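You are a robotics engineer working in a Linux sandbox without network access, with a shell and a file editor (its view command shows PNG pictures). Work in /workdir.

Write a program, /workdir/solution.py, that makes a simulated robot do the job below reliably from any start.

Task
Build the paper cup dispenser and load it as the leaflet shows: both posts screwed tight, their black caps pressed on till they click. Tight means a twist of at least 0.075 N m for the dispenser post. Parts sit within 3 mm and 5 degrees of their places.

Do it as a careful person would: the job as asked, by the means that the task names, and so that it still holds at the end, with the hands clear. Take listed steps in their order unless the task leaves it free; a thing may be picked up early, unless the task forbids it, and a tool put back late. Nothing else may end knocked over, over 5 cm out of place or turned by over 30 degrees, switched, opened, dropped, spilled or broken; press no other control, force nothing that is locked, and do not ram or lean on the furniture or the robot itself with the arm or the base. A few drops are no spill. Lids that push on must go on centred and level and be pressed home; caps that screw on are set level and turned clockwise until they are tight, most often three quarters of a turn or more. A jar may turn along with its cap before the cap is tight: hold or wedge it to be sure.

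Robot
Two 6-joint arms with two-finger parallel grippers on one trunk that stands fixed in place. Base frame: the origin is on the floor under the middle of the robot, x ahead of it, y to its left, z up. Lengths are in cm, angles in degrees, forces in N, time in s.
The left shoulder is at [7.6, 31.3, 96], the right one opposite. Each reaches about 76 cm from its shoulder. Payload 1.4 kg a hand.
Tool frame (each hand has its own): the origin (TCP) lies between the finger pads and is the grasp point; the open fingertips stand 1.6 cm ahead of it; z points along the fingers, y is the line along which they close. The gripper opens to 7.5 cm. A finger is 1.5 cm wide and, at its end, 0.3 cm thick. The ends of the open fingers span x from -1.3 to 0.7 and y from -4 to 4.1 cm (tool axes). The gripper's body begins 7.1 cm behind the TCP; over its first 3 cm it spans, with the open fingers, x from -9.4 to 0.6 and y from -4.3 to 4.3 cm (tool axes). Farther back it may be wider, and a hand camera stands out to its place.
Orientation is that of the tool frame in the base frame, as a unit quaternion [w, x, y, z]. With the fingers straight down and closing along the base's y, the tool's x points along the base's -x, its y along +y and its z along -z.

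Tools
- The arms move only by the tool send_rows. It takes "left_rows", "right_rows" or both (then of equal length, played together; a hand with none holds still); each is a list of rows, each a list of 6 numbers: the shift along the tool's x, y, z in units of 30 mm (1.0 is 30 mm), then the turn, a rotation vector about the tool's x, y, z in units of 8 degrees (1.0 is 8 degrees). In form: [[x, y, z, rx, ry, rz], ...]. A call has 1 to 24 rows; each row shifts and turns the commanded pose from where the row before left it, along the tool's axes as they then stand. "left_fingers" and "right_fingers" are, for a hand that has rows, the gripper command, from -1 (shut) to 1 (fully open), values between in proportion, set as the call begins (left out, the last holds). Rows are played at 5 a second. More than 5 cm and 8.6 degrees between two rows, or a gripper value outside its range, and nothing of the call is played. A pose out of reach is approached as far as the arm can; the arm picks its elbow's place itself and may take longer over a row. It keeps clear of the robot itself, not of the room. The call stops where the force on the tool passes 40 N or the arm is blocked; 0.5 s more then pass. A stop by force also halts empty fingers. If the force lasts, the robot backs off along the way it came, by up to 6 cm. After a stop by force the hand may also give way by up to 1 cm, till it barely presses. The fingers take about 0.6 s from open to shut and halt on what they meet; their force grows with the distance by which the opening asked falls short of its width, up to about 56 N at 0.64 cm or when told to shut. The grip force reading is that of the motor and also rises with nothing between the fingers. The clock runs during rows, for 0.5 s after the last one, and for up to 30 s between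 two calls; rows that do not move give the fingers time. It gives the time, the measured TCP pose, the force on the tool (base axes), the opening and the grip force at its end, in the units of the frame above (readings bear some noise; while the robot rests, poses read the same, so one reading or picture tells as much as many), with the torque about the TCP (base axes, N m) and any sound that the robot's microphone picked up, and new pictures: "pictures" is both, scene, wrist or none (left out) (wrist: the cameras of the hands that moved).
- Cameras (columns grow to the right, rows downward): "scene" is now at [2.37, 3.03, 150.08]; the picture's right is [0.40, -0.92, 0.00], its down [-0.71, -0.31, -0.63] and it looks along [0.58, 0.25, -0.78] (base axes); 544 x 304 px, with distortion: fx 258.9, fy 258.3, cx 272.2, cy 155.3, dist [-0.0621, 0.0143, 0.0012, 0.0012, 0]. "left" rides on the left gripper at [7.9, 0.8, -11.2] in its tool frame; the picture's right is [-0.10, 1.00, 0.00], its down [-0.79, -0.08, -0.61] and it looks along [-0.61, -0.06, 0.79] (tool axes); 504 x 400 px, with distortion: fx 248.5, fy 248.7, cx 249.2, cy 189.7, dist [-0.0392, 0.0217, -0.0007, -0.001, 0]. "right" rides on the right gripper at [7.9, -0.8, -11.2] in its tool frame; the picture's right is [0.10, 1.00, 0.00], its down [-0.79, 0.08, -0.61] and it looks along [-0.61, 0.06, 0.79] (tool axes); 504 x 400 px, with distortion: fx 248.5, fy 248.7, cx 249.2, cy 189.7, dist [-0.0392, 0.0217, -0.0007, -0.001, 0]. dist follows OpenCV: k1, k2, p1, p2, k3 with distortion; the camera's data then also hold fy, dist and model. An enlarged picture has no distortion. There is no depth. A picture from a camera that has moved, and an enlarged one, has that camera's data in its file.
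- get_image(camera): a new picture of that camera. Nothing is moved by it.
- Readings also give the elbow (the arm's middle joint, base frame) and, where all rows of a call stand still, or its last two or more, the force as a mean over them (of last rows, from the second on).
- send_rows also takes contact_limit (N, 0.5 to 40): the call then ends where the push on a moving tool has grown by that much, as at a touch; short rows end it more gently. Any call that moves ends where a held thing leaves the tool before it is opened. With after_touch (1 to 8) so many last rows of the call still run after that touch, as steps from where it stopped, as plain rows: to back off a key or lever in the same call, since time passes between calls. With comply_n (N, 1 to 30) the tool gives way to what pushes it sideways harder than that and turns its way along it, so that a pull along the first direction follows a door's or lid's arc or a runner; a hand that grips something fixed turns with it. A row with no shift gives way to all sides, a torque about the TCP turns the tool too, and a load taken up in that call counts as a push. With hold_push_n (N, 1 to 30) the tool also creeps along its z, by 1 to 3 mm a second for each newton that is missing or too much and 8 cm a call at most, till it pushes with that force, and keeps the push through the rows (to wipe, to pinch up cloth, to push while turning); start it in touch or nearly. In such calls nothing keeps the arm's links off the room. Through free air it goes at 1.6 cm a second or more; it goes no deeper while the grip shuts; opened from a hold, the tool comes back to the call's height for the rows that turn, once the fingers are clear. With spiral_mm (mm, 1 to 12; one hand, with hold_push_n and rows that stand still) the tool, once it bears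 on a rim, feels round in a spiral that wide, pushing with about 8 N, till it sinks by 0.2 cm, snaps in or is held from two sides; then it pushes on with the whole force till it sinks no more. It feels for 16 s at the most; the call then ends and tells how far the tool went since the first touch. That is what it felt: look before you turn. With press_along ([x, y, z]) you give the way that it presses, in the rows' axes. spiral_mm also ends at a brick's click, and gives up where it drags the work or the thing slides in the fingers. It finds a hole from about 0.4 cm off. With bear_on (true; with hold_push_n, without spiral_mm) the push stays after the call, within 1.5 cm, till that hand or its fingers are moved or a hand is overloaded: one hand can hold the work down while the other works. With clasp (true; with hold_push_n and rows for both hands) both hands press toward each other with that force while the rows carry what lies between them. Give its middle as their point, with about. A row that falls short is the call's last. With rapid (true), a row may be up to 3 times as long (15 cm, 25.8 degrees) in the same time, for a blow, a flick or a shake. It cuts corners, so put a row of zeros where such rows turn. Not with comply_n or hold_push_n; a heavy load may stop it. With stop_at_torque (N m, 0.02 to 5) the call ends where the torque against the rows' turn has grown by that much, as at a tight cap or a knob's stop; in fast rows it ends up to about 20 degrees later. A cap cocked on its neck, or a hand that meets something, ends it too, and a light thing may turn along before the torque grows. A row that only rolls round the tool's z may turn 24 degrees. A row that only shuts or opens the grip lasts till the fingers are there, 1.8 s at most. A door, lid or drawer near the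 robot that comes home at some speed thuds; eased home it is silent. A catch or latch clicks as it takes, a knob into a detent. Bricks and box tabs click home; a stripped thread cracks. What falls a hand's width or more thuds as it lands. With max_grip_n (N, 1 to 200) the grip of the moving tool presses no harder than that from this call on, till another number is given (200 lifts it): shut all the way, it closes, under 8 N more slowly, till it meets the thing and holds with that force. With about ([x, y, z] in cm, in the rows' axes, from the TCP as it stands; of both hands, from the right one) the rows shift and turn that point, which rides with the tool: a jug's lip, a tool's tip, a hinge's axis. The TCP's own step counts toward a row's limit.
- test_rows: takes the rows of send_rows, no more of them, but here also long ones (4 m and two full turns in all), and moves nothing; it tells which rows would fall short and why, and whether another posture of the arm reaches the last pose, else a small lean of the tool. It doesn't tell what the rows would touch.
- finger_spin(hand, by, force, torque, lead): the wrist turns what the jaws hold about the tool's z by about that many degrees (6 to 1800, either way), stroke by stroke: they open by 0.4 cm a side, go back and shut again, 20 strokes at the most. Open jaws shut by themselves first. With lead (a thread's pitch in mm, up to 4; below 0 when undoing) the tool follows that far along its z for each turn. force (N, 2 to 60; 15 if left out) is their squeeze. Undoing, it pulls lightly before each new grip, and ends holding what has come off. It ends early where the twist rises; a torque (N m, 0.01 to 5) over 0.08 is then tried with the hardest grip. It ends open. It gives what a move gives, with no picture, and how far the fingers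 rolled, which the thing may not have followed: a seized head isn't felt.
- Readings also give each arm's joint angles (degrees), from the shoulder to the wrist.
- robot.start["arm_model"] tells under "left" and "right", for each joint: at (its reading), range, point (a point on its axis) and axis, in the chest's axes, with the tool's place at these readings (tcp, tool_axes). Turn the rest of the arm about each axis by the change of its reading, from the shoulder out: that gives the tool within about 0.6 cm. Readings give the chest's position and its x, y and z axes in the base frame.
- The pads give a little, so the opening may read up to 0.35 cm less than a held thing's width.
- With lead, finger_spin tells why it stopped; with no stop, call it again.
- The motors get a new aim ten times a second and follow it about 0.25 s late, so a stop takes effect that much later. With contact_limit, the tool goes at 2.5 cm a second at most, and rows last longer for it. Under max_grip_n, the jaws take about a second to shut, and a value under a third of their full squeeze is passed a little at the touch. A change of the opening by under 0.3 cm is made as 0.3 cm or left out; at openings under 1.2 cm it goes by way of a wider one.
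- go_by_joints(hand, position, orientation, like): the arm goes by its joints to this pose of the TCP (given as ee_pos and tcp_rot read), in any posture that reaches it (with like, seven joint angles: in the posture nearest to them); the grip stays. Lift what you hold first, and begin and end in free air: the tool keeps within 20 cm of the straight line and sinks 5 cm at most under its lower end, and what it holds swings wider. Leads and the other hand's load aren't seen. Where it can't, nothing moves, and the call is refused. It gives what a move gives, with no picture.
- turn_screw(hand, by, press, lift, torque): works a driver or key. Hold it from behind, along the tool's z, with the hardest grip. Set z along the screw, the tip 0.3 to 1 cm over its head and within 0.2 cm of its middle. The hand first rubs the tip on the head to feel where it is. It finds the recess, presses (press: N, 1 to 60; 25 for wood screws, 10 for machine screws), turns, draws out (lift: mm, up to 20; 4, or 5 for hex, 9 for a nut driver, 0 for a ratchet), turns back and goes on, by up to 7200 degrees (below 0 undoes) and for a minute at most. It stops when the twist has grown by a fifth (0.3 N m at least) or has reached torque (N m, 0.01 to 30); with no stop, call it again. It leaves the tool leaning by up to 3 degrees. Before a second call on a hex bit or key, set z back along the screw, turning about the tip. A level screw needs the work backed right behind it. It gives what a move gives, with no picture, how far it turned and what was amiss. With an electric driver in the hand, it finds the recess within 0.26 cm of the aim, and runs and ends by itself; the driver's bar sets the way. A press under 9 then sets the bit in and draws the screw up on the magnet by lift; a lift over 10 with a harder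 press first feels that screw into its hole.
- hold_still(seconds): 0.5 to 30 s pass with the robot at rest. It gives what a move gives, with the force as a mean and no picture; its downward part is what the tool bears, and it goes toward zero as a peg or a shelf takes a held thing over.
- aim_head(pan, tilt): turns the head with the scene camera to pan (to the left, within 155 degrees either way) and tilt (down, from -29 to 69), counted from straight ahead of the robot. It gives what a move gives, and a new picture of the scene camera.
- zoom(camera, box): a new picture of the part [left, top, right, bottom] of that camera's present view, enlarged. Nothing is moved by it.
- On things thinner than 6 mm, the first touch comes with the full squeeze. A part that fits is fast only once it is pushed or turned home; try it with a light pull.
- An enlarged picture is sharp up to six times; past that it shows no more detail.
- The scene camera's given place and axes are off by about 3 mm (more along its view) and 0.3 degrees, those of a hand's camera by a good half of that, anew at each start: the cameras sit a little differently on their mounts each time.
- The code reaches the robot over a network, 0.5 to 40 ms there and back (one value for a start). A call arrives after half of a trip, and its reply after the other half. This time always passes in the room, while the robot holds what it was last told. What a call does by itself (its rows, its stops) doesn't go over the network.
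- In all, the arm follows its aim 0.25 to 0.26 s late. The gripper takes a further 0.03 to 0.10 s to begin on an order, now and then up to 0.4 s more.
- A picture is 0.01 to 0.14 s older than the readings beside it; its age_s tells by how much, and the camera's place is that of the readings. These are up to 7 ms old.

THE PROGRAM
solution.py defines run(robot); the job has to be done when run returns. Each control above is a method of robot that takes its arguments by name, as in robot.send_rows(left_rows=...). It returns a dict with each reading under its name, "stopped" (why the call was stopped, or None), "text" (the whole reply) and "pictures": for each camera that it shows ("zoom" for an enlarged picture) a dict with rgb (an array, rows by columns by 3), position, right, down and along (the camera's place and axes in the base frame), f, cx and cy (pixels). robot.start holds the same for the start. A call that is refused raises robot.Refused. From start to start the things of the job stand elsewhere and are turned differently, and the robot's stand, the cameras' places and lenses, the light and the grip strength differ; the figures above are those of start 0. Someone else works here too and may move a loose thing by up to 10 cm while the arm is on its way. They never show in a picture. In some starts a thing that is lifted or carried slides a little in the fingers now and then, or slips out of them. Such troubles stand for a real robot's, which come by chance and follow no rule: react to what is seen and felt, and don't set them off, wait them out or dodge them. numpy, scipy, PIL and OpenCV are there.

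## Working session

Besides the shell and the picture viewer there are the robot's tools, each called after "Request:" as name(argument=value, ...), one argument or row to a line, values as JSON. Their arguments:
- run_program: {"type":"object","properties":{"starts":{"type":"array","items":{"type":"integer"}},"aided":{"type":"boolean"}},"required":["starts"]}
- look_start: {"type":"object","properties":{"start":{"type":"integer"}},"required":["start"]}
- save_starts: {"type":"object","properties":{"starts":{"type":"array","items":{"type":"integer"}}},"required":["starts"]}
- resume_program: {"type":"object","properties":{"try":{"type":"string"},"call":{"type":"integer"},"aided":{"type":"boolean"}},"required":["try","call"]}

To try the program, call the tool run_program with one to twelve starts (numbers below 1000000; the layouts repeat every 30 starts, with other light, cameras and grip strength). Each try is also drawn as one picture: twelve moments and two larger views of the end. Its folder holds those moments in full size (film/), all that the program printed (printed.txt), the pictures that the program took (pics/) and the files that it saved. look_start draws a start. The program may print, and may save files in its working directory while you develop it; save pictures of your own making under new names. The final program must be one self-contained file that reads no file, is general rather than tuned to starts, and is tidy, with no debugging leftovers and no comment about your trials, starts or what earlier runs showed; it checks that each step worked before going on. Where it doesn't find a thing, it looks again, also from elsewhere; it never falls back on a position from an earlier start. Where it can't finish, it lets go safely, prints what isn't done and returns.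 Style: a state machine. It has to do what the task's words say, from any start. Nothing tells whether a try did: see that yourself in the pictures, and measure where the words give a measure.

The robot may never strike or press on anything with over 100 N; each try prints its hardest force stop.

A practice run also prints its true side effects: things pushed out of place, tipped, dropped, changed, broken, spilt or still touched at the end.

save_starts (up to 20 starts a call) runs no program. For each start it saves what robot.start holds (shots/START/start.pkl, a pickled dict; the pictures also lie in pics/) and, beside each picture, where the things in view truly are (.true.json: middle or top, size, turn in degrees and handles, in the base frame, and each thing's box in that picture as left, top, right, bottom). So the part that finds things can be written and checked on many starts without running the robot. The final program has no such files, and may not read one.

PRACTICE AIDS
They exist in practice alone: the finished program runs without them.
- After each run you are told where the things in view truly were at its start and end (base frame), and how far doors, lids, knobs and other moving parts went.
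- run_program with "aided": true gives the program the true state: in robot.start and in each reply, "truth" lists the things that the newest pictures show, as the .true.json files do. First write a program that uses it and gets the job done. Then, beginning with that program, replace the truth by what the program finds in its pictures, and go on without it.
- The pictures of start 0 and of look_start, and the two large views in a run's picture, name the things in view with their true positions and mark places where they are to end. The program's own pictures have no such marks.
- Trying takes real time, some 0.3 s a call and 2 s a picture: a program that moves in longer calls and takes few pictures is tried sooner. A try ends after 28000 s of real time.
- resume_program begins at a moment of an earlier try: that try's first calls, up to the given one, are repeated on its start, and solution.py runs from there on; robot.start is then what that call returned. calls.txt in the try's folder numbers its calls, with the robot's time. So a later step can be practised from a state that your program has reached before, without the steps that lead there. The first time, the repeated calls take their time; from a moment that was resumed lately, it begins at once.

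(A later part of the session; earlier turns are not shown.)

```bash
cd /workdir; df -h . | tail -1; cat > dev/base.py <<'E'
import numpy as np, pickle, time
from scipy.spatial.transform import Rotation as Ro
np.set_printoptions(precision=2,suppress=True,linewidth=160)
A=lambda *v: np.array(v if len(v)>1 else v[0],float)
def unit(v): v=np.asarray(v,float); return v/np.linalg.norm(v)
def rot(v): return Ro.from_rotvec(v,degrees=True).as_matrix()
def rvec(R): return Ro.from_matrix(R).as_rotvec(degrees=True)
Rx=lambda a: rot([a,0,0]); Ry=lambda a: rot([0,a,0]); Rz=lambda a: rot([0,0,a])
def frame(p=(0,0,0),R=None):
    T=np.eye(4); T[:3,3]=p
    if R is not None: T[:3,:3]=R
    return T
def inv(T): return frame(-T[:3,:3].T@T[:3,3],T[:3,:3].T)
def ap(T,P): return np.asarray(P)@T[:3,:3].T+T[:3,3]
DOWN=np.diag([-1.,1,-1])
def tool(p,az=0,tilt=0,side=0): return frame(p,Rz(az)@Ry(-tilt)@Rx(side)@DOWN)
BASE={'left':A(6,30,96),'right':A(6,-30,96)}
def fk(h,q):
    R=Rz(q[0]); p=BASE[h]+R@A(2,0,0)+R@Ry(q[1])@A(0,0,26.4)+R@Ry(q[1]+q[2]-90)@A(24.5,0,6)
    R=R@Ry(q[1]+q[2]+q[3]-180); p=p+R@A(0,0,-7.4); R=R@Rx(q[4])@Rz(q[5])
    return frame(p+R@A(-4.4,0,-16.63),R@DOWN)
LO=A(-140,-88,2,-88,-88,-118); HI=A(140,118,175,88,88,118)
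def ik(h,T):
    R=T[:3,:3]@DOWN; W=T[:3,3]-R@A(-4.4,0,-16.63)-BASE[h]
    az=np.degrees(np.arctan2(W[1],W[0])); R=Rz(-az)@R
    yaw=-np.degrees(np.arcsin(np.clip(R[1,2],-1,1))); pit=np.degrees(np.arctan2(R[0,2],R[2,2])); roll=np.degrees(np.arctan2(R[1,0],R[1,1]))
    r=np.hypot(W[0],W[1])-2+7.4*np.sin(np.radians(pit)); z=W[2]+7.4*np.cos(np.radians(pit))
    L=np.hypot(24.5,6); d=np.hypot(r,z); c=(d*d-26.4**2-L*L)/(2*26.4*L)
    if abs(c)>1: return None
    e=np.arccos(c); q2=np.degrees(np.arctan2(r,z)-np.arctan2(L*np.sin(e),26.4+L*c)); q4=np.degrees(e+np.arctan2(6,24.5))
    return A(az,q2,q4,pit+180-q2-q4,yaw,roll)
def margin(h,T):
    q=ik(h,T)
    if q is None: return -99
    return min((q-LO).min(),(HI-q).min(),q[2]-25)
def joints(r,h):
    j=r[h+'_joint angles']; s=1 if h=='left' else -1
    return A(-s*j[0],j[1],j[3],j[4],s*(j[5]-90),s*j[6])
def readpose(r,h):
    q=r[h+'_tcp_rot']; return frame(r[h+'_ee_pos'],Ro.from_quat([q[1],q[2],q[3],q[0]]).as_matrix())
def campose(p): 
    R=np.stack([p['right'],p['down'],p['along']],1); U,_,V=np.linalg.svd(R); return frame(p['position'],U@V)
def proj(p,P,T=None):
    c=ap(inv(campose(p) if T is None else T),P); return c[...,:2]/c[...,2:]*p['f']+A(p['cx'],p['cy'])
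class Rec:
    def __init__(s,robot):
        s.robot=robot; s.log=[]; s.last=robot.start; s.cmd={h:readpose(robot.start,h) for h in BASE}; s.pics=dict(robot.start.get('pictures',{})); s.truth=robot.start.get('truth')
    def call(s,name,tag='',**k):
        r=getattr(s.robot,name)(**k)
        if 'time_s' in r: s.last=r
        if 'truth' in r: s.truth=r['truth']
        s.log.append(dict(name=name,tag=tag,args=k,reply=r,state={a:b for a,b in s.last.items() if a not in('pictures','truth')},cmd={h:s.cmd[h].copy() for h in BASE}))
        return r
    def save(s): pickle.dump(dict(start=s.robot.start,log=s.log),open('log.pkl','wb'))
    def pose(s,h): return readpose(s.last,h)
    def rows(s,h,T,step=4.0,turn=8.0):
        C=s.cmd[h]; d=T[:3,3]-C[:3,3]; v=rvec(C[:3,:3].T@T[:3,:3])
        n=int(max(1,np.ceil(np.linalg.norm(d)/step),np.ceil(np.linalg.norm(v)/turn)))
        out=[];R=C[:3,:3]
        for i in range(n):
            out.append([float(x) for x in np.r_[R.T@d/n/3,v/n/8]]); R=R@rot(v/n)
        return out
    def move(s,h,T,step=4.0,turn=8.0,fingers=None,**k):
        rows=s.rows(h,T,step,turn); s.cmd[h]=T.copy()
        if fingers is not None: k[h+'_fingers']=fingers
        for i in range(0,len(rows),24):
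            r=s.call('send_rows',**{h+'_rows':rows[i:i+24]},**k)
            if r['stopped']:
                print('STOP',h,r['stopped']); s.cmd[h]=s.pose(h); break
        return r
    def err(s,h,T):
        P=s.pose(h); return T[:3,3]-P[:3,3], rvec(T[:3,:3]@P[:3,:3].T)
    def settle(s,h,T,tol=0.06,n=5):
        for i in range(n):
            d,v=s.err(h,T)
            if np.linalg.norm(d)<tol and np.linalg.norm(v)<0.5: break
            C=s.cmd[h]; s.move(h,frame(C[:3,3]+d,rot(v*0.7)@C[:3,:3]))
        return s.err(h,T)
    def grip(s,h,w,**k):
        return s.call('send_rows',**{h+'_rows':[[0]*6],h+'_fingers':float(np.clip(w/3.75-1,-1,1))},**k)
    def zoom(s,cam,box=None,tag=''):
        if box is None: box=[0,0,544,304] if cam=='scene' else [0,0,504,400]
        return s.call('zoom',tag=tag,camera=cam,box=[float(b) for b in box])['pictures']['zoom']
    def cam(s,c):
        p=s.pics[c]
        if c=='scene': return p
        T=s.pose(c)@inv(readpose(s.robot.start,c))@campose(s.robot.start['pictures'][c]) if c in s.robot.start.get('pictures',{}) else None
        return dict(p,position=T[:3,3],right=T[:3,0],down=T[:3,1],along=T[:3,2])
    def look(s,c,P,size,tag=''):
        p=s.cam(c); H,W=p['rgb'].shape[:2]; x=ap(inv(campose(p)),A(P)); n=x[:2]/x[2]; r2=n@n; k=p['dist']
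        u=n*(1+k[0]*r2+k[1]*r2*r2)*p['f']+A(p['cx'],p['cy']); hh=max(size/2/x[2]*p['f'],H/12); hw=hh*W/H
        hh=min(hh,H/2);hw=min(hw,W/2);u=np.clip(u,[hw,hh],[W-hw,H-hh])
        return s.zoom(c,[u[0]-hw,u[1]-hh,u[0]+hw,u[1]+hh],tag)
    def head(s,pan,tilt):
        r=s.call('aim_head',pan=pan,tilt=tilt); s.pics['scene']=r['pictures']['scene']
    def thing(s,name,i=0): return [t for t in s.truth if name in t['name']][i]
E
cat > solution.py <<'E'
import sys; sys.path.insert(0,'/workdir/dev')
from base import *
def run(robot):
    s=Rec(robot)
    try: go(s)
    finally: s.save()
def go(s):
    th=s.truth
    s.move('left',tool([25,48,99])); s.move('right',tool([25,-48,99]))
    s.head(5,52)
    for t in th:
        if 'board' not in t['name']: s.look('scene',t['centre'],max(t['size'])*1.15,t['name'])
    s.look('scene',[48,31,74],32,'board');s.look('scene',[48,-18,74],32,'board')
    # gripper from the side and from the front
    s.move('left',tool([34,4,95],0)); s.look('scene',[36,4,103],26,'gl0')
    s.move('right',tool([30,-12,104],75,45))
    s.zoom('right',tag='gl1'); s.look('right',[35,4,98],12,'gl1z')
    s.grip('left',0); s.zoom('right',tag='gl2'); s.zoom('left',tag='own0'); s.look('left',s.pose('left')[:3,3],5,'own0z')
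    s.grip('left',2); s.zoom('left',tag='own2');s.grip('left',5.5); s.zoom('left',tag='own5')
    s.grip('left',7.5); s.zoom('left',tag='own7')
    s.move('left',tool([36,4,95],-80)); s.zoom('right',tag='gl3'); s.look('right',[36,4,98],12,'gl3z');s.look('scene',[36,4,103],26,'gl4')
    s.move('right',tool([25,-48,99]))
    rng=np.random.default_rng(1)
    for h,cs in (('left',[(45,30),(48,5)]),('right',[(45,-19),(48,2)])):
        n=0
        while n<22:
            c=A(*cs[n//11],74); az=rng.uniform(-100,100); tilt=rng.uniform(-15,40); side=rng.uniform(-25,25); d=rng.uniform(12,25)
            T=tool([0,0,0],az,tilt,side); ax=T[:3,:3]@unit([-.3,0,1]); T[:3,3]=c-ax*d
            C=s.cmd[h]
            if T[2,3]<86 or T[0,3]>43 or T[0,3]<26: continue
            pts=ap(T,[[-9.4,4,-7],[-9.4,-4,-7],[10,0,-11]])
            if ((pts[:,0]>52)&(pts[:,2]<97)).any(): continue
            v=rvec(C[:3,:3].T@T[:3,:3])
            mids=[frame(C[:3,3]*(1-a)+T[:3,3]*a,C[:3,:3]@rot(v*a)) for a in np.linspace(0.1,1,10)]
            if min(margin(h,M) for M in mids)<5: continue
            s.move(h,T); print(h,n,joints(s.last,h),*s.err(h,T),s.last[h+'_wrist_force']); s.zoom(h,tag='cal'); n+=1
        s.move(h,tool([35,30 if h=='left' else -30,97])); s.move(h,tool([25,48 if h=='left' else -48,99]))
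E
python3 - <<'E'
import sys; sys.path.insert(0,'/workdir/dev')
from base import *
d=pickle.load(open('/workdir/shots/3/start.pkl','rb'))
for h in BASE: print(joints(d,h), ik(h,readpose(d,h)), fk(h,joints(d,h))[:3,3], d[h+'_ee_pos'])
q=A(20,30,70,40,35,-60);print(ik('left',fk('left',q)))
print(margin('right',tool([30,-12,104],75,45)),margin('left',tool([36,4,95],-80)))
E
```

```text
/dev/vda        252G  1.5G   80G   2% /
[ 22.4   6.3  92.6  80.8   0.5 -22.3] [ 22.45   6.28  92.64  80.75   0.49 -22.22] [ 29.43  41.62 100.34] [29.42, 41.63, 100.33]
[ 16.7  14.1  87.9  77.9   0.4 -16.7] [ 16.71  14.08  87.95  77.84   0.44 -16.71] [ 33.83 -20.21  98.35] [33.83, -20.19, 98.34]
[ 20.  30.  70.  40.  35. -60.]
35.44644038633308 7.028751422120422
```

Request:
run_program(
  starts=[13],
  aided=true,
)

```text
start 13: the program ran to its end; ended at 137 s after 128 calls; force stops 0; side effects: none; picture: runs/005_start13/film.png
truly, at the start (base frame, cm): dispenser foot middle [49.5, 2.9, 74.1], turned -78.0 degrees; blue ring plate middle [44.3, 37.0, 75.0], turned 0.0 degrees; rubber collar middle [47.3, 26.0, 74.9], turned -90.0 degrees; clear dispenser tube middle [64.7, 34.3, 78.0], turned -90.0 degrees; white ring plate middle [44.3, -24.0, 75.0], turned 0.0 degrees; tasting cup stack middle [70.8, -15.1, 78.6], turned 122.0 degrees; dispenser lid middle [45.3, -15.5, 75.2], turned 104.0 degrees; dispenser post middle [57.8, 38.5, 83.1], turned -90.0 degrees; dispenser post middle [57.8, -25.5, 83.1], turned -90.0 degrees; post cap middle [42.4, 16.2, 74.0], turned -153.0 degrees; post cap middle [35.4, -12.0, 74.8], turned 56.0 degrees; first dispenser parts board middle [48.3, 31.5, 73.9], turned -90.0 degrees; second dispenser parts board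 middle [48.3, -18.5, 73.9], turned -90.0 degrees
truly, at the end (base frame, cm): dispenser foot middle [49.5, 2.9, 74.1], turned -78.0 degrees; blue ring plate middle [44.3, 37.0, 75.0], turned 0.0 degrees; rubber collar middle [47.3, 26.0, 74.9], turned -90.0 degrees; clear dispenser tube middle [64.7, 34.3, 78.0], turned -90.0 degrees; white ring plate middle [44.3, -24.0, 75.0], turned 0.0 degrees; tasting cup stack middle [70.8, -15.1, 78.6], turned 122.0 degrees; dispenser lid middle [45.3, -15.5, 75.2], turned 104.0 degrees; dispenser post middle [57.8, 38.5, 83.1], turned -90.0 degrees; dispenser post middle [57.8, -25.5, 83.1], turned -90.0 degrees; post cap middle [42.4, 16.2, 74.0], turned -153.0 degrees; post cap middle [35.4, -12.0, 74.8], turned 56.0 degrees; first dispenser parts board middle [48.3, 31.5, 73.9], turned -90.0 degrees
4 -0.03 -0.15] [1.3, -0.5, 0.7]
left 20 [-49.1  21.5 100.7  43.1  23.6  54.8] [ 0.    0.08 -0.4 ] [ 0.44  0.08 -0.39] [1.3, 1.2, 0.0]
left 21 [-21.6  15.1 115.8  23.9 -13.4   7.3] [-0.13  0.1  -0.44] [-0.44  0.69 -0.47] [-3.6, 0.6, 0.2]
right 0 [ 36.9  18.1  90.6  70.9 -22.9  29.7] [ 0.14 -0.08 -0.04] [-0.86  0.29  0.64] [-4.1, -4.2, -2.5]
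right 1 [ 28.3  14.8 110.5  44.7 -15.8  23.9] [ 0.01 -0.03  0.18] [ 0.57 -0.61 -0.52] [3.7, 3.1, -0.2]
right 2 [ 28.5  18.1 102.1  52.9 -14.  -72. ] [-0.22  0.02  0.22] [ 0.46 -0.21  0.26] [0.2, -1.0, -0.9]
right 3 [  1.5  -1.3 133.7  25.3  17.4 -17. ] [-0.02 -0.07  0.14] [ 0.2  -0.45  0.39] [3.7, 0.7, 0.4]
right 4 [ 25.1  35.9  70.8  77.9 -11.7  41.8] [ 0.01 -0.03 -0.22] [-0.62  0.19  0.72] [0.9, 0.7, 0.1]
right 5 [20.7 26.5 74.7 80.2 -5.3  3.8] [-0.19 -0.08  0.39] [ 0.4  -0.35 -0.48] [6.0, 3.8, 1.4]
right 6 [21.9 14.2 95.7 63.8 -8.2 39.3] [ 0.05 -0.06  0.23] [-0.25 -0.47  0.48] [6.1, 2.6, 2.2]
right 7 [ 21.6  10.  110.5  47.9  -6.3 -22.1] [-0.04  0.06  0.13] [ 0.33 -0.73 -0.24] [3.4, 1.2, -0.3]
right 8 [ 28.8  36.   74.7  74.8 -14.6 -26.9] [ 0.03  0.07 -0.15] [-0.84 -0.04  0.23] [-6.0, -4.3, -1.0]
right 9 [ -0.7   2.9 128.6  28.8  18.9  78.5] [-0.02 -0.12  0.01] [ 0.1  -0.11  0.3 ] [4.3, 0.7, 0.4]
right 10 [ 33.3   8.7 111.2  50.1 -17.8 -45.2] [ 0.03  0.15 -0.11] [-0.48  0.06  0.2 ] [-4.1, -3.8, -1.4]
right 11 [ 67.2  22.5 103.6  38.9 -36.6 -85.5] [ 0.1   0.17 -0.23] [-0.1  -0.63  0.11] [-1.0, -2.7, 0.5]
right 12 [41.3 37.5 77.3 50.4 -6.7 20.9] [ 0.02 -0.   -0.42] [-0.54  0.61  0.46] [-3.7, -2.7, 0.1]
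right 13 [ 30.4  33.1  94.   32.6  11.6 -51.1] [0.07 0.03 0.51] [ 0.64 -0.57 -0.35] [4.1, 2.7, 0.1]
right 14 [40.6 39.4 61.3 70.  -4.5 -4.9] [ 0.04  0.11 -0.32] [-0.63  0.11  0.48] [-6.6, -5.0, -2.4]
right 15 [ 50.6  22.2 105.   30.6 -19.  -50.5] [-0.05  0.19  0.41] [ 0.46 -0.8   0.16] [2.9, 0.5, -0.8]
right 16 [ 49.1  50.8  52.5  71.1 -19.3  26.1] [-0.01 -0.06 -0.41] [-0.74  0.23  0.24] [-0.2, -1.0, -0.2]
right 17 [39.1 24.1 84.2 56.3 -2.8  4.2] [-0.16 -0.01  0.36] [ 0.4  -0.26 -0.26] [5.1, 4.6, 1.2]
right 18 [ 45.3  41.6  51.3  80.1 -10.4  -1.3] [-0.18  0.   -0.24] [-0.62  0.06  0.03] [-6.0, -6.4, -3.3]
right 19 [ 58.5  25.   97.3  39.6 -27.7 -95.9] [-0.14  0.02 -0.1 ] [ 0.01 -0.42 -0.24] [0.9, -0.9, -0.3]
right 20 [ 21.6   6.4 121.7  23.6  21.    3.1] [ 0.05 -0.1  -0.04] [-0.03  0.12  0.35] [-1.9, 0.7, -1.5]
right 21 [  54.3   44.3   52.1   75.8  -19.4 -109.7] [-0.07  0.17 -0.44] [-0.72  0.08  0.14] [-5.7, -7.7, -1.7]
```

```bash
cd /workdir; cut -c1-200 runs/005_start13/printed.txt | head -60; cat > dev/view.py <<'E'
import sys,pickle,glob,cv2,numpy as np
def load(run): return pickle.load(open(glob.glob(f'/workdir/runs/{int(run):03d}_*/log.pkl')[0],'rb'))
def pics(L,pred=lambda t:True):
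    return [(i,e['tag'],p) for i,e in enumerate(L['log']) for c,p in e['reply'].get('pictures',{}).items() if pred(e['tag'])]
def mont(ims,out='/workdir/m.png',cols=3,sc=1,labels=None):
    ims=[cv2.resize(i,None,fx=sc,fy=sc,interpolation=cv2.INTER_CUBIC if sc>1 else cv2.INTER_AREA) for i in ims]
    H=max(i.shape[0] for i in ims);W=max(i.shape[1] for i in ims); M=np.zeros((H*((len(ims)+cols-1)//cols),W*cols,3),np.uint8)
    for k,i in enumerate(ims):
        M[H*(k//cols):H*(k//cols)+i.shape[0],W*(k%cols):W*(k%cols)+i.shape[1]]=i
        if labels: cv2.putText(M,str(labels[k]),(W*(k%cols)+3,H*(k//cols)+14),0,0.5,(255,255,0),1)
    cv2.imwrite(out,M[...,::-1])
E
python3 - <<'E'
import sys; sys.path.insert(0,'/workdir/dev')
from view import *
L=load(5); P=pics(L,lambda t:t[:2] in('gl','ow'))
mont([(255*(p['rgb']/255.)**0.6).astype(np.uint8) for i,t,p in P],cols=4,labels=[f'{i} {t}' for i,t,p in P])
E
```

```text
left 0 [ -8.5   5.7 121.1  38.1  10.  -29.3] [-0.18  0.19  0.24] [ 0.32 -0.29  0.05] [2.5, -0.9, 1.7]
left 1 [ 25.6  13.5 116.9  43.4 -28.6 -60.2] [ 0.18  0.2  -0.04] [-0.6  -0.1  -0.24] [-2.6, -2.4, 0.4]
left 2 [-2.9 19.9 81.6 77.3 -0.5 52.7] [ 0.29 -0.07 -0.08] [0.34 0.28 0.27] [-5.0, 0.8, -1.7]
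left 3 [-29.1  -5.2 125.7  47.5  25.   52.1] [ 0.1   0.25 -0.07] [ 0.19 -0.66  0.33] [3.5, -1.5, 0.2]
left 4 [-15.6  20.7  90.2  67.9  13.3  82.9] [ 0.29  0.13 -0.07] [-0.26  0.13  0.69] [-6.1, 1.4, -1.6]
left 5 [  32.7   12.   112.5   52.7  -30.8 -100. ] [ 0.07  0.18 -0.07] [-0.46 -0.23  0.03] [-3.8, -3.5, -2.4]
left 6 [  3.5   4.1 113.6  49.3  -6.2  64. ] [ 0.19  0.08 -0.08] [ 0.32 -0.06  0.19] [-3.0, 0.7, -1.0]
left 7 [-41.4  22.6 103.7  63.5  37.1  84.5] [ 0.17  0.11 -0.18] [ 0.33 -0.17  0.1 ] [1.4, -0.1, -0.7]
left 8 [ -7.   21.4 103.4  49.7   8.7 -18.1] [ 0.29  0.08 -0.25] [-0.31  0.25 -0.18] [-7.6, 0.5, -0.4]
left 9 [-18.5  34.9  74.7  79.1  18.1  51.7] [ 0.19 -0.01 -0.18] [ 0.33 -0.22  0.31] [-4.6, 2.1, -0.2]
left 10 [  0.5  15.5 116.5  36.    0.5  98.5] [0.07 0.15 0.18] [-0.31 -0.43  0.32] [4.2, 0.3, 0.2]
left 11 [-37.8  37.6  71.5  64.3   9.7  13.6] [ 0.1   0.09 -0.19] [ 0.59  0.41 -0.43] [-6.1, 5.7, -2.2]
left 12 [-39.8   2.1 125.4  24.5   9.6  35.6] [0.05 0.17 0.11] [-0.23 -0.25  0.38] [3.2, -0.9, 1.8]
left 13 [ -4.9  17.4 111.7  36.2 -33.2 -36.8] [ 0.27  0.05 -0.14] [-0.34  0.02 -0.17] [-4.8, -1.4, -1.0]
left 14 [-29.9  36.4  58.   80.4  -3.3  33.9] [ 0.19 -0.07 -0.39] [0.33 0.59 0.29] [-7.7, 3.9, -4.2]
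left 15 [-33.4  36.2  72.6  63.6   2.1  60.8] [0.06 0.04 0.17] [-0.08 -0.46  0.51] [2.7, -0.5, 1.6]
left 16 [-30.3  16.9 115.8  21.5  -0.5 -63.4] [0.03 0.12 0.01] [-0.6  -0.3  -0.37] [4.4, -2.5, -1.0]
left 17 [-41.1  20.8  88.7  56.3   9.7  88.2] [ 0.02 -0.18  0.24] [-0.6   0.07 -0.  ] [-3.4, 2.7, -2.7]
left 18 [-38.5  21.4 109.3  27.5  11.9 -60. ] [0.16 0.18 0.14] [-0.55 -0.22 -0.23] [4.2, -3.2, 0.1]
left 19 [-32.7  10.8 101.4  47.   -0.9  89.7] [-0.17 -0.07  0.21] [-0.64 -0.03 -0.15] [1.3, -0.5, 0.7]
left 20 [-49.1  21.5 100.7  43.1  23.6  54.8] [ 0.    0.08 -0.4 ] [ 0.44  0.08 -0.39] [1.3, 1.2, 0.0]
left 21 [-21.6  15.1 115.8  23.9 -13.4   7.3] [-0.13  0.1  -0.44] [-0.44  0.69 -0.47] [-3.6, 0.6, 0.2]
right 0 [ 36.9  18.1  90.6  70.9 -22.9  29.7] [ 0.14 -0.08 -0.04] [-0.86  0.29  0.64] [-4.1, -4.2, -2.5]
right 1 [ 28.3  14.8 110.5  44.7 -15.8  23.9] [ 0.01 -0.03  0.18] [ 0.57 -0.61 -0.52] [3.7, 3.1, -0.2]
right 2 [ 28.5  18.1 102.1  52.9 -14.  -72. ] [-0.22  0.02  0.22] [ 0.46 -0.21  0.26] [0.2, -1.0, -0.9]
right 3 [  1.5  -1.3 133.7  25.3  17.4 -17. ] [-0.02 -0.07  0.14] [ 0.2  -0.45  0.39] [3.7, 0.7, 0.4]
right 4 [ 25.1  35.9  70.8  77.9 -11.7  41.8] [ 0.01 -0.03 -0.22] [-0.62  0.19  0.72] [0.9, 0.7, 0.1]
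right 5 [20.7 26.5 74.7 80.2 -5.3  3.8] [-0.19 -0.08  0.39] [ 0.4  -0.35 -0.48] [6.0, 3.8, 1.4]
right 6 [21.9 14.2 95.7 63.8 -8.2 39.3] [ 0.05 -0.06  0.23] [-0.25 -0.47  0.48] [6.1, 2.6, 2.2]
right 7 [ 21.6  10.  110.5  47.9  -6.3 -22.1] [-0.04  0.06  0.13] [ 0.33 -0.73 -0.24] [3.4, 1.2, -0.3]
right 8 [ 28.8  36.   74.7  74.8 -14.6 -26.9] [ 0.03  0.07 -0.15] [-0.84 -0.04  0.23] [-6.0, -4.3, -1.0]
right 9 [ -0.7   2.9 128.6  28.8  18.9  78.5] [-0.02 -0.12  0.01] [ 0.1  -0.11  0.3 ] [4.3, 0.7, 0.4]
right 10 [ 33.3   8.7 111.2  50.1 -17.8 -45.2] [ 0.03  0.15 -0.11] [-0.48  0.06  0.2 ] [-4.1, -3.8, -1.4]
right 11 [ 67.2  22.5 103.6  38.9 -36.6 -85.5] [ 0.1   0.17 -0.23] [-0.1  -0.63  0.11] [-1.0, -2.7, 0.5]
right 12 [41.3 37.5 77.3 50.4 -6.7 20.9] [ 0.02 -0.   -0.42] [-0.54  0.61  0.46] [-3.7, -2.7, 0.1]
right 13 [ 30.4  33.1  94.   32.6  11.6 -51.1] [0.07 0.03 0.51] [ 0.64 -0.57 -0.35] [4.1, 2.7, 0.1]
right 14 [40.6 39.4 61.3 70.  -4.5 -4.9] [ 0.04  0.11 -0.32] [-0.63  0.11  0.48] [-6.6, -5.0, -2.4]
right 15 [ 50.6  22.2 105.   30.6 -19.  -50.5] [-0.05  0.19  0.41] [ 0.46 -0.8   0.16] [2.9, 0.5, -0.8]
right 16 [ 49.1  50.8  52.5  71.1 -19.3  26.1] [-0.01 -0.06 -0.41] [-0.74  0.23  0.24] [-0.2, -1.0, -0.2]
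right 17 [39.1 24.1 84.2 56.3 -2.8  4.2] [-0.16 -0.01  0.36] [ 0.4  -0.26 -0.26] [5.1, 4.6, 1.2]
right 18 [ 45.3  41.6  51.3  80.1 -10.4  -1.3] [-0.18  0.   -0.24] [-0.62  0.06  0.03] [-6.0, -6.4, -3.3]
right 19 [ 58.5  25.   97.3  39.6 -27.7 -95.9] [-0.14  0.02 -0.1 ] [ 0.01 -0.42 -0.24] [0.9, -0.9, -0.3]
right 20 [ 21.6   6.4 121.7  23.6  21.    3.1] [ 0.05 -0.1  -0.04] [-0.03  0.12  0.35] [-1.9, 0.7, -1.5]
right 21 [  54.3   44.3   52.1   75.8  -19.4 -109.7] [-0.07  0.17 -0.44] [-0.72  0.08  0.14] [-5.7, -7.7, -1.7]
```

View /workdir/m.png

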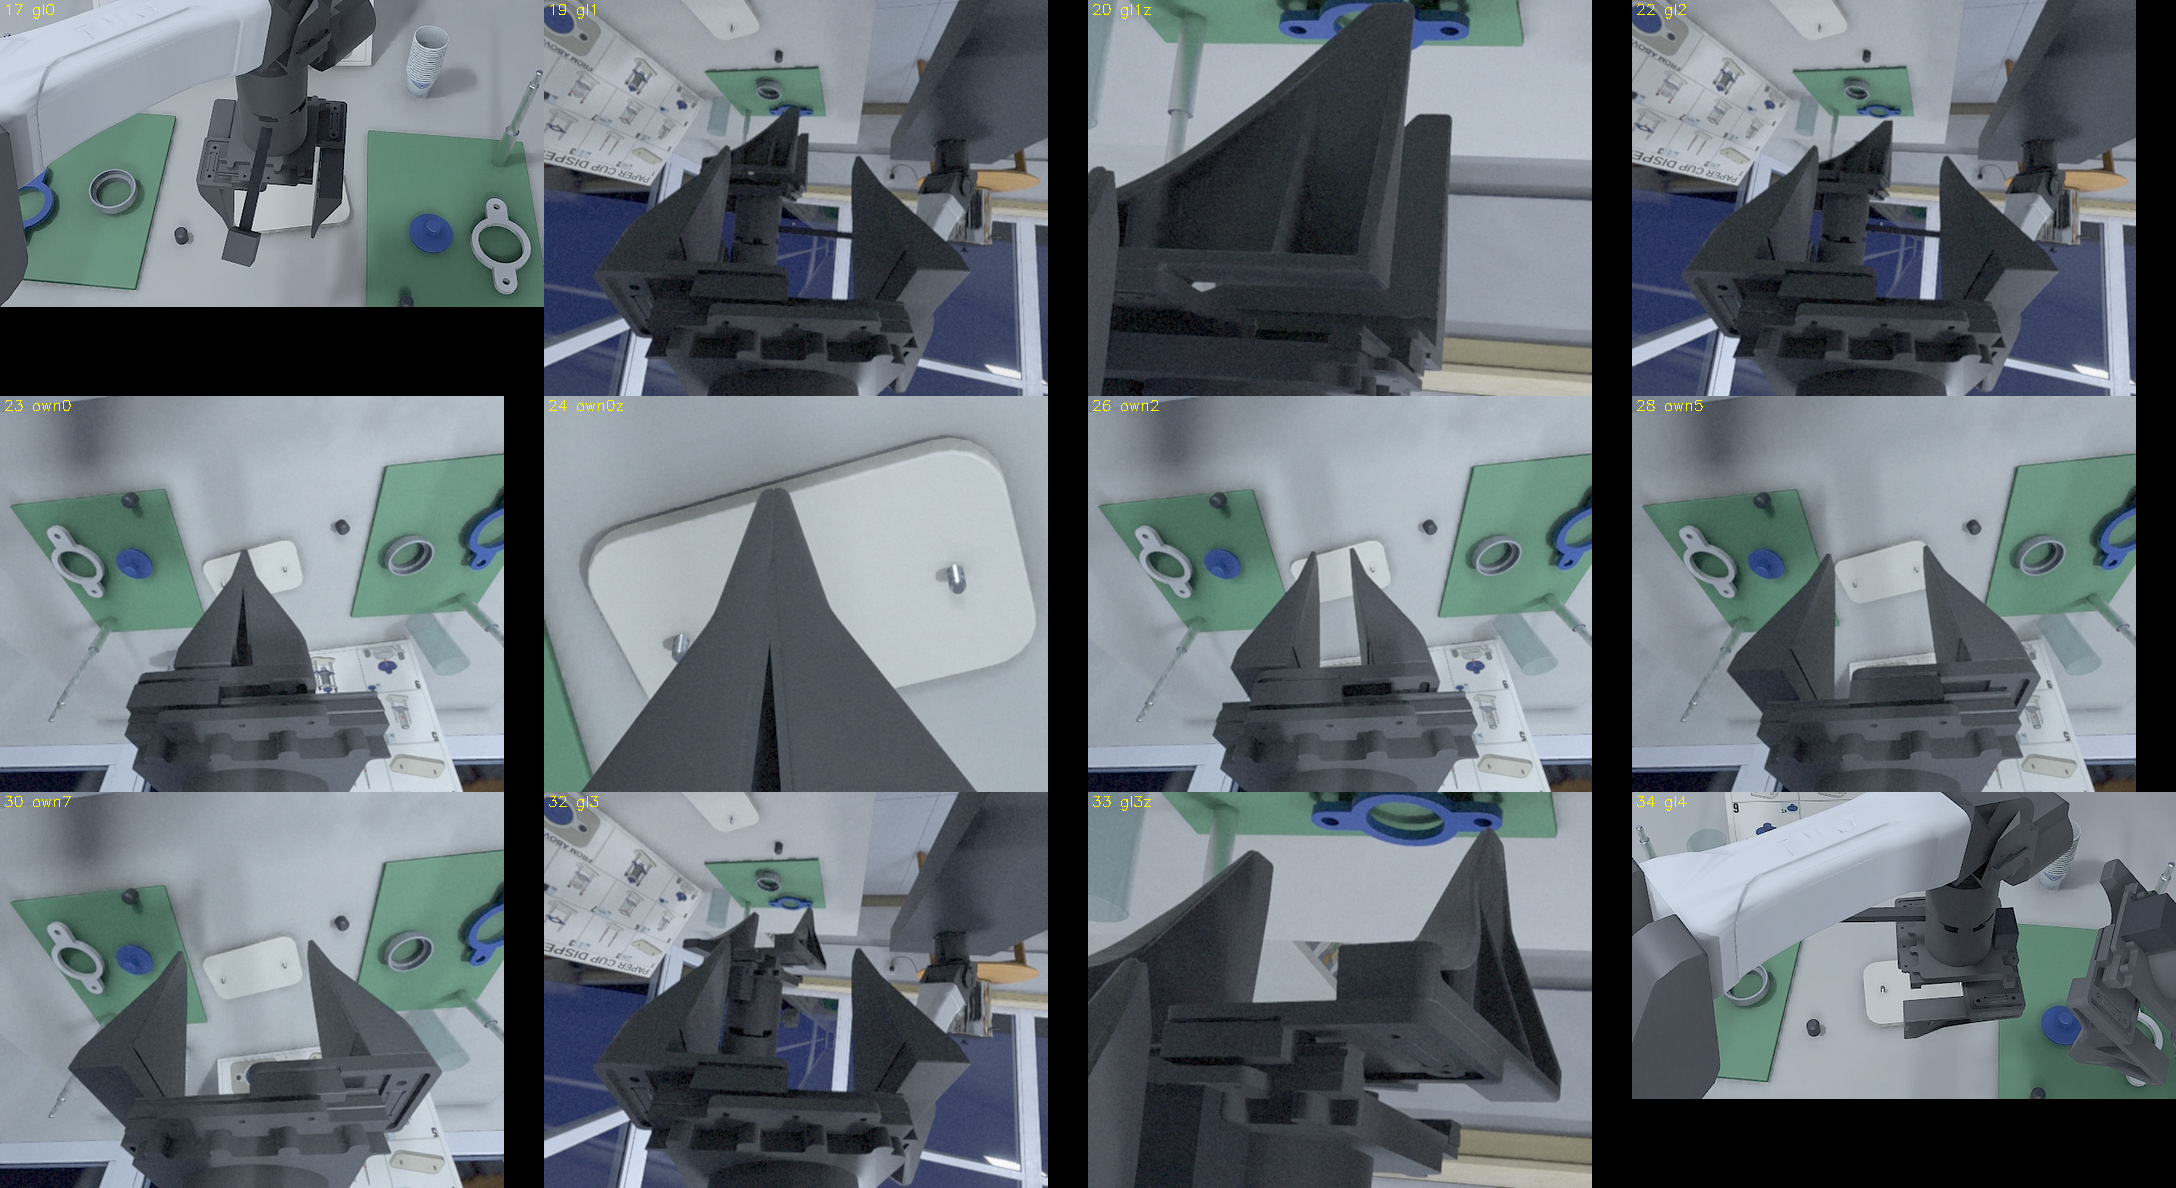

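```bash
cd /workdir; python3 - <<'E'
import sys; sys.path.insert(0,'/workdir/dev')
from view import *
L=load(5); P=pics(L)[1:14]
print([(i,t,round(p['f'])) for i,t,p in P])
mont([p['rgb'][:,90:454] for i,t,p in P if t[:5]!='board'],cols=4,sc=1.45,labels=[f'{i} {t}' for i,t,p in P])
E
```

```text
[(3, 'dispenser foot', 1532), (4, 'blue ring plate', 1600), (5, 'rubber collar', 1629), (6, 'clear dispenser tube', 1619), (7, 'white ring plate', 1614), (8, 'tasting cup stack', 1639), (9, 'dispenser lid', 1632), (10, 'dispenser post', 1214), (11, 'dispenser post', 1177), (12, 'post cap', 1639), (13, 'post cap', 1631), (14, 'board', 824), (15, 'board', 804)]
```

View /workdir/m.png

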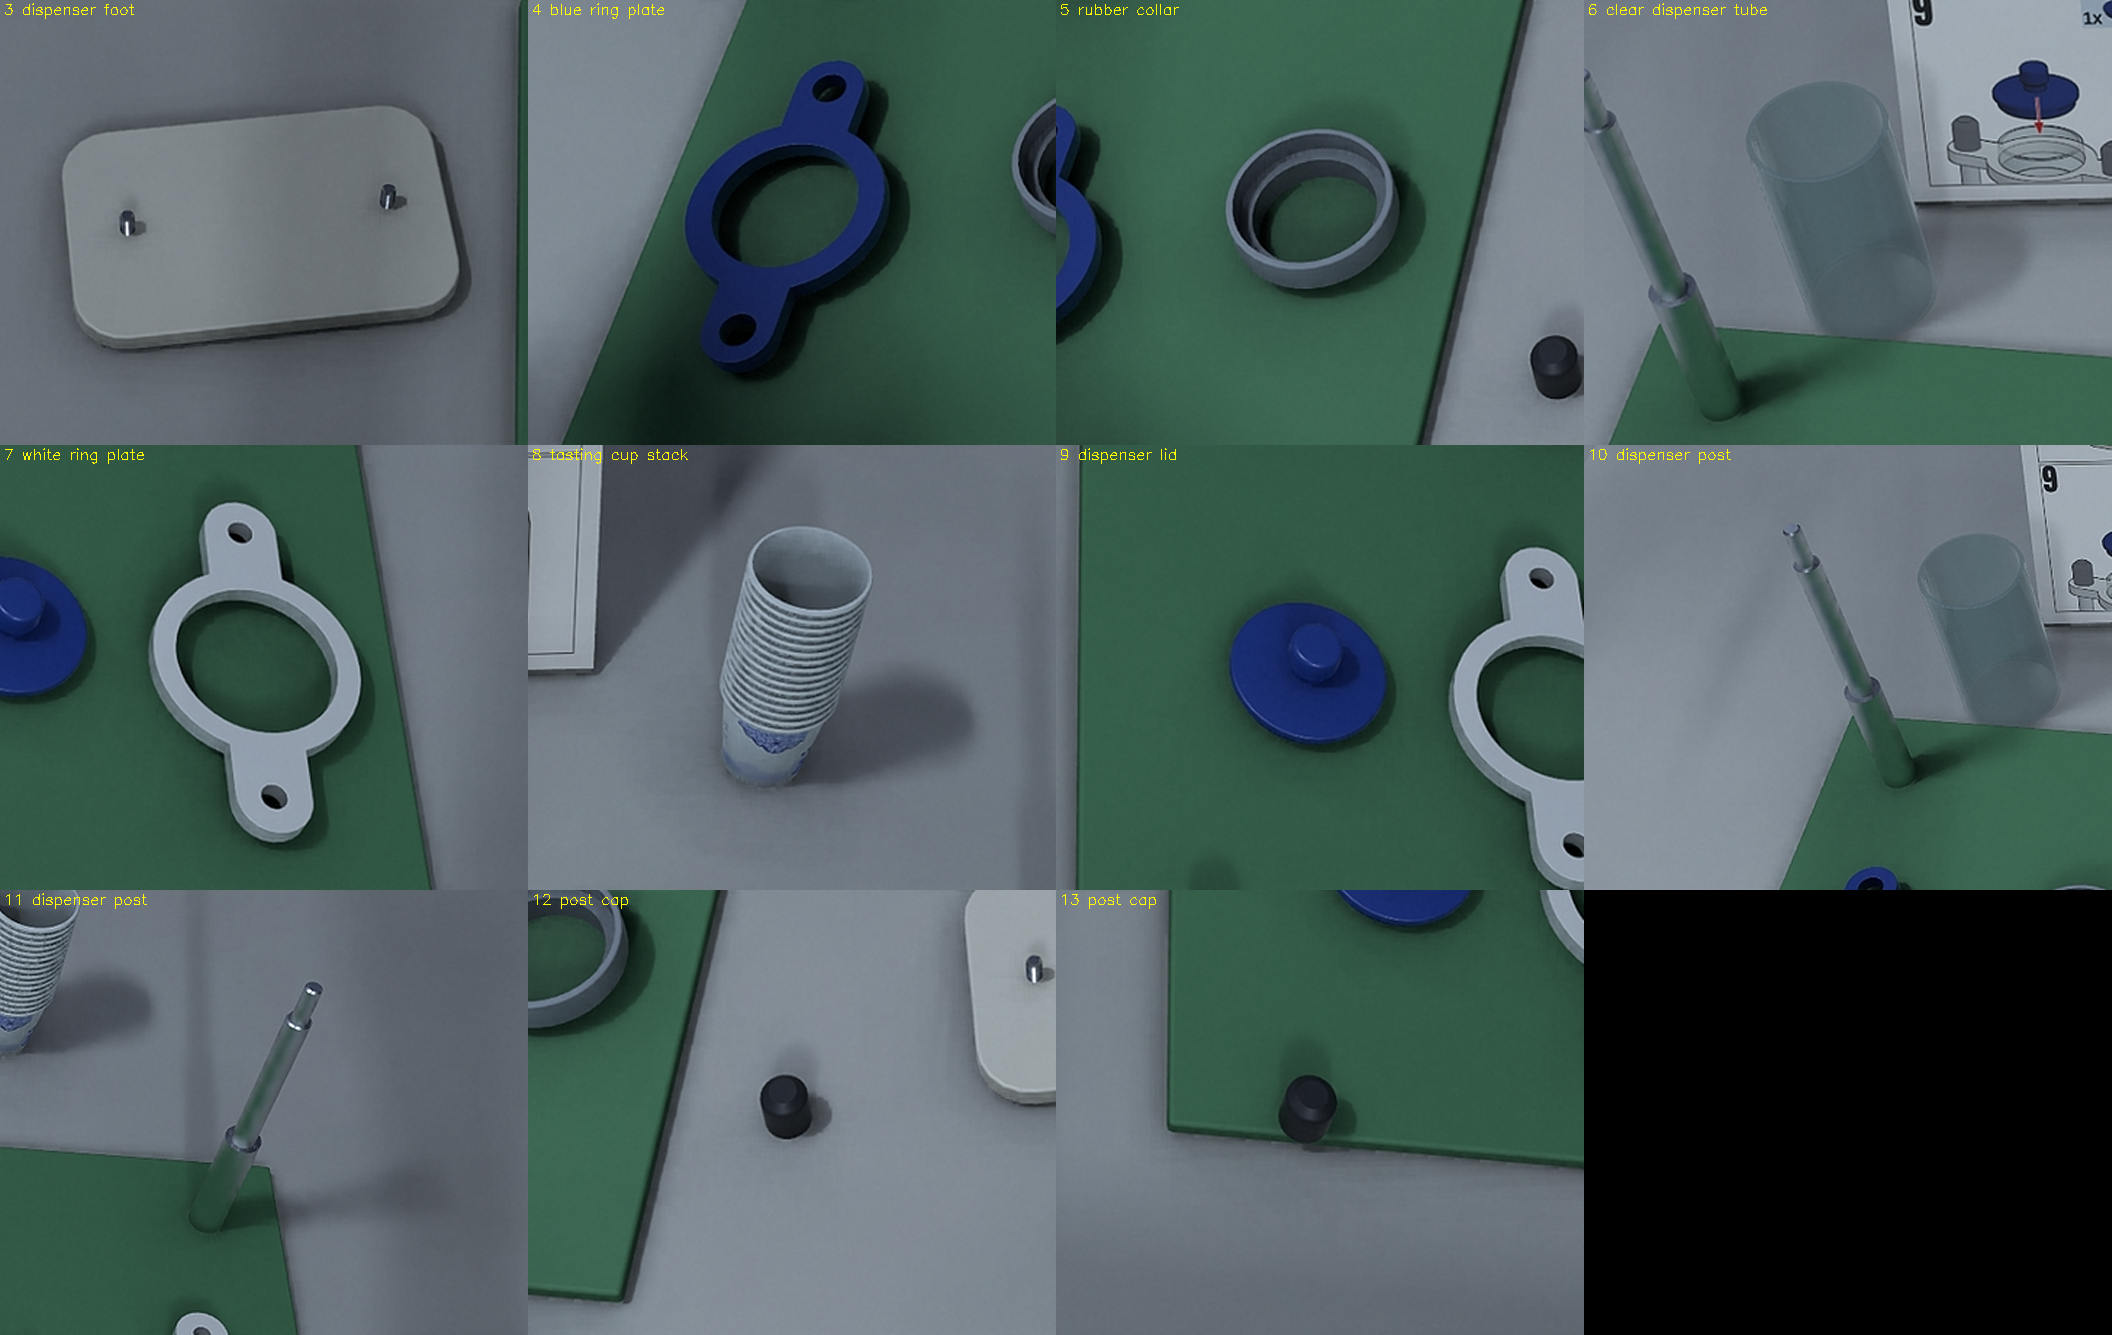

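```bash
cd /workdir; cat >> dev/base.py <<'E'
CAM={'left':frame([7.9,0.8,-11.25],np.stack([unit([-.098,.995,0]),np.cross(unit([-.609,-.06,.791]),unit([-.098,.995,0])),unit([-.609,-.06,.791])],1)),
     'right':frame([7.9,-0.8,-11.25],np.stack([unit([.098,.995,0]),np.cross(unit([-.609,.06,.791]),unit([.098,.995,0])),unit([-.609,.06,.791])],1))}
E
cat > solution.py <<'E'
import sys; sys.path.insert(0,'/workdir/dev')
from base import *
def run(robot):
    s=Rec(robot)
    try: go(s)
    finally: s.save()
def go(s):
    th={t['name']+(str(t['centre'][1]>0) if 'post' in t['name'] else ''):t for t in s.truth}
    s.move('left',tool([25,48,99])); s.move('right',tool([25,-48,99]))
    def view(h,name,az,tilt,back,up,size=None):
        t=th[name]; c=A(t['centre']); T=tool(c-back*Rz(az)[:,0]+A(0,0,up),az,tilt)
        print(name,margin(h,T))
        if margin(h,T)<0: return
        U=s.cmd[h].copy(); U[2,3]=max(U[2,3],86); s.move(h,U); U=T.copy(); U[2,3]=max(U[2,3],86); s.move(h,U); s.move(h,T)
        s.zoom(h,tag='full '+name); s.look(h,c,size or max(t['size'])*1.2+1,name)
    s.move('left',tool([32,35,90]))
    view('left','blue ring plate',-60,25,5,3.5); view('left','blue ring plate',0,0,3,7)
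    view('left','rubber collar',-20,28,5,2.5); view('left','rubber collar',0,-10,0,6)
    view('left','post capTrue',-20,28,2,2.5)
    view('left','dispenser foot',-30,25,7,4); view('left','dispenser foot',-30,0,2,9)
    s.move('left',tool([42,30,88],0,45)); view('left','dispenser postTrue',0,50,7,0); 
    for z in (75,81,91): s.look('left',[57.8,38.5,z],6,'postz')
    view('left','clear dispenser tube',25,45,7,4)
    s.move('left',tool([48,20,90],0,45)); s.move('left',tool([58,10,92],-10,55))
    s.zoom('left',tag='leaf')
    for y in (0,130):
        for x in (100,230): s.zoom('left',[x,y+30,x+170,y+165],'leaf')
    s.move('left',tool([32,35,95])); s.move('left',tool([25,48,99]))
    s.move('right',tool([32,-25,90]))
    view('right','white ring plate',60,25,5,3.5); view('right','white ring plate',0,0,3,7)
    view('right','dispenser lid',0,28,5,2.5); view('right','dispenser lid',0,-10,0,6)
    view('right','post capFalse',30,28,2,2.5)
    s.move('right',tool([42,-20,88],0,45)); view('right','dispenser postFalse',0,50,7,0); 
    s.move('right',tool([48,-15,88],0,45));view('right','tasting cup stack',10,50,8,3)
E
```

```text
(no output)
```

Request:
run_program(
  starts=[13],
  aided=true,
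)

```text
start 13: the program ran to its end; ended at 73 s after 94 calls; force stops 0; side effects: none; picture: runs/006_start13/film.png
truly, at the start (base frame, cm): dispenser foot middle [49.5, 2.9, 74.1], turned -78.0 degrees; blue ring plate middle [44.3, 37.0, 75.0], turned 0.0 degrees; rubber collar middle [47.3, 26.0, 74.9], turned -90.0 degrees; clear dispenser tube middle [64.7, 34.3, 78.0], turned -90.0 degrees; white ring plate middle [44.3, -24.0, 75.0], turned 0.0 degrees; tasting cup stack middle [70.8, -15.1, 78.6], turned 122.0 degrees; dispenser lid middle [45.3, -15.5, 75.2], turned 104.0 degrees; dispenser post middle [57.8, 38.5, 83.1], turned -90.0 degrees; dispenser post middle [57.8, -25.5, 83.1], turned -90.0 degrees; post cap middle [42.4, 16.2, 74.0], turned -153.0 degrees; post cap middle [35.4, -12.0, 74.8], turned 56.0 degrees; first dispenser parts board middle [48.3, 31.5, 73.9], turned -90.0 degrees; second dispenser parts board middle [48.3, -18.5, 73.9], turned -90.0 degrees
truly, at the end (base frame, cm): dispenser foot middle [49.5, 2.9, 74.1], turned -78.0 degrees; blue ring plate middle [44.3, 37.0, 75.0], turned 0.0 degrees; rubber collar middle [47.3, 26.0, 74.9], turned -90.0 degrees; clear dispenser tube middle [64.7, 34.3, 78.0], turned -90.0 degrees; white ring plate middle [44.3, -24.0, 75.0], turned 0.0 degrees; tasting cup stack middle [70.8, -15.1, 78.6], turned 122.0 degrees; dispenser lid middle [45.3, -15.5, 75.2], turned 104.0 degrees; dispenser post middle [57.8, 38.5, 83.1], turned -90.0 degrees; dispenser post middle [57.8, -25.5, 83.1], turned -90.0 degrees; post cap middle [42.4, 16.2, 74.0], turned -153.0 degrees; post cap middle [35.4, -12.0, 74.8], turned 56.0 degrees; second dispenser parts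 board middle [48.3, -18.5, 73.9], turned -90.0 degrees; dispenser leaflet middle [81.8, 14.1, 86.3], turned -83.0 degrees; first dispenser parts board middle [48.3, 31.5, 73.9], turned -90.0 degrees
blue ring plate 36.636043751834066
blue ring plate 38.095422830267424
rubber collar 46.89073856780266
rubber collar 12.748309841208197
post capTrue 46.33427868794837
dispenser foot 71.34215535780316
dispenser foot -99
dispenser postTrue 49.38126533466503
clear dispenser tube 68.62881556791241
white ring plate 56.13955872764643
white ring plate 38.31622598406348
dispenser lid 49.32566802928281
dispenser lid 12.659316217286886
post capFalse 35.41488829417625
dispenser postFalse 47.314456896169844
tasting cup stack 62.93446339378619
```

```bash
cd /workdir; python3 - <<'E'
import sys; sys.path.insert(0,'/workdir/dev')
from view import *
L=load(6); P=pics(L,lambda t:t[:4]!='full')
mont([p['rgb'][::-1,::-1] for i,t,p in P],cols=5,sc=0.85,labels=[f'{i} {t}' for i,t,p in P])
E
```

```text
(no output)
```

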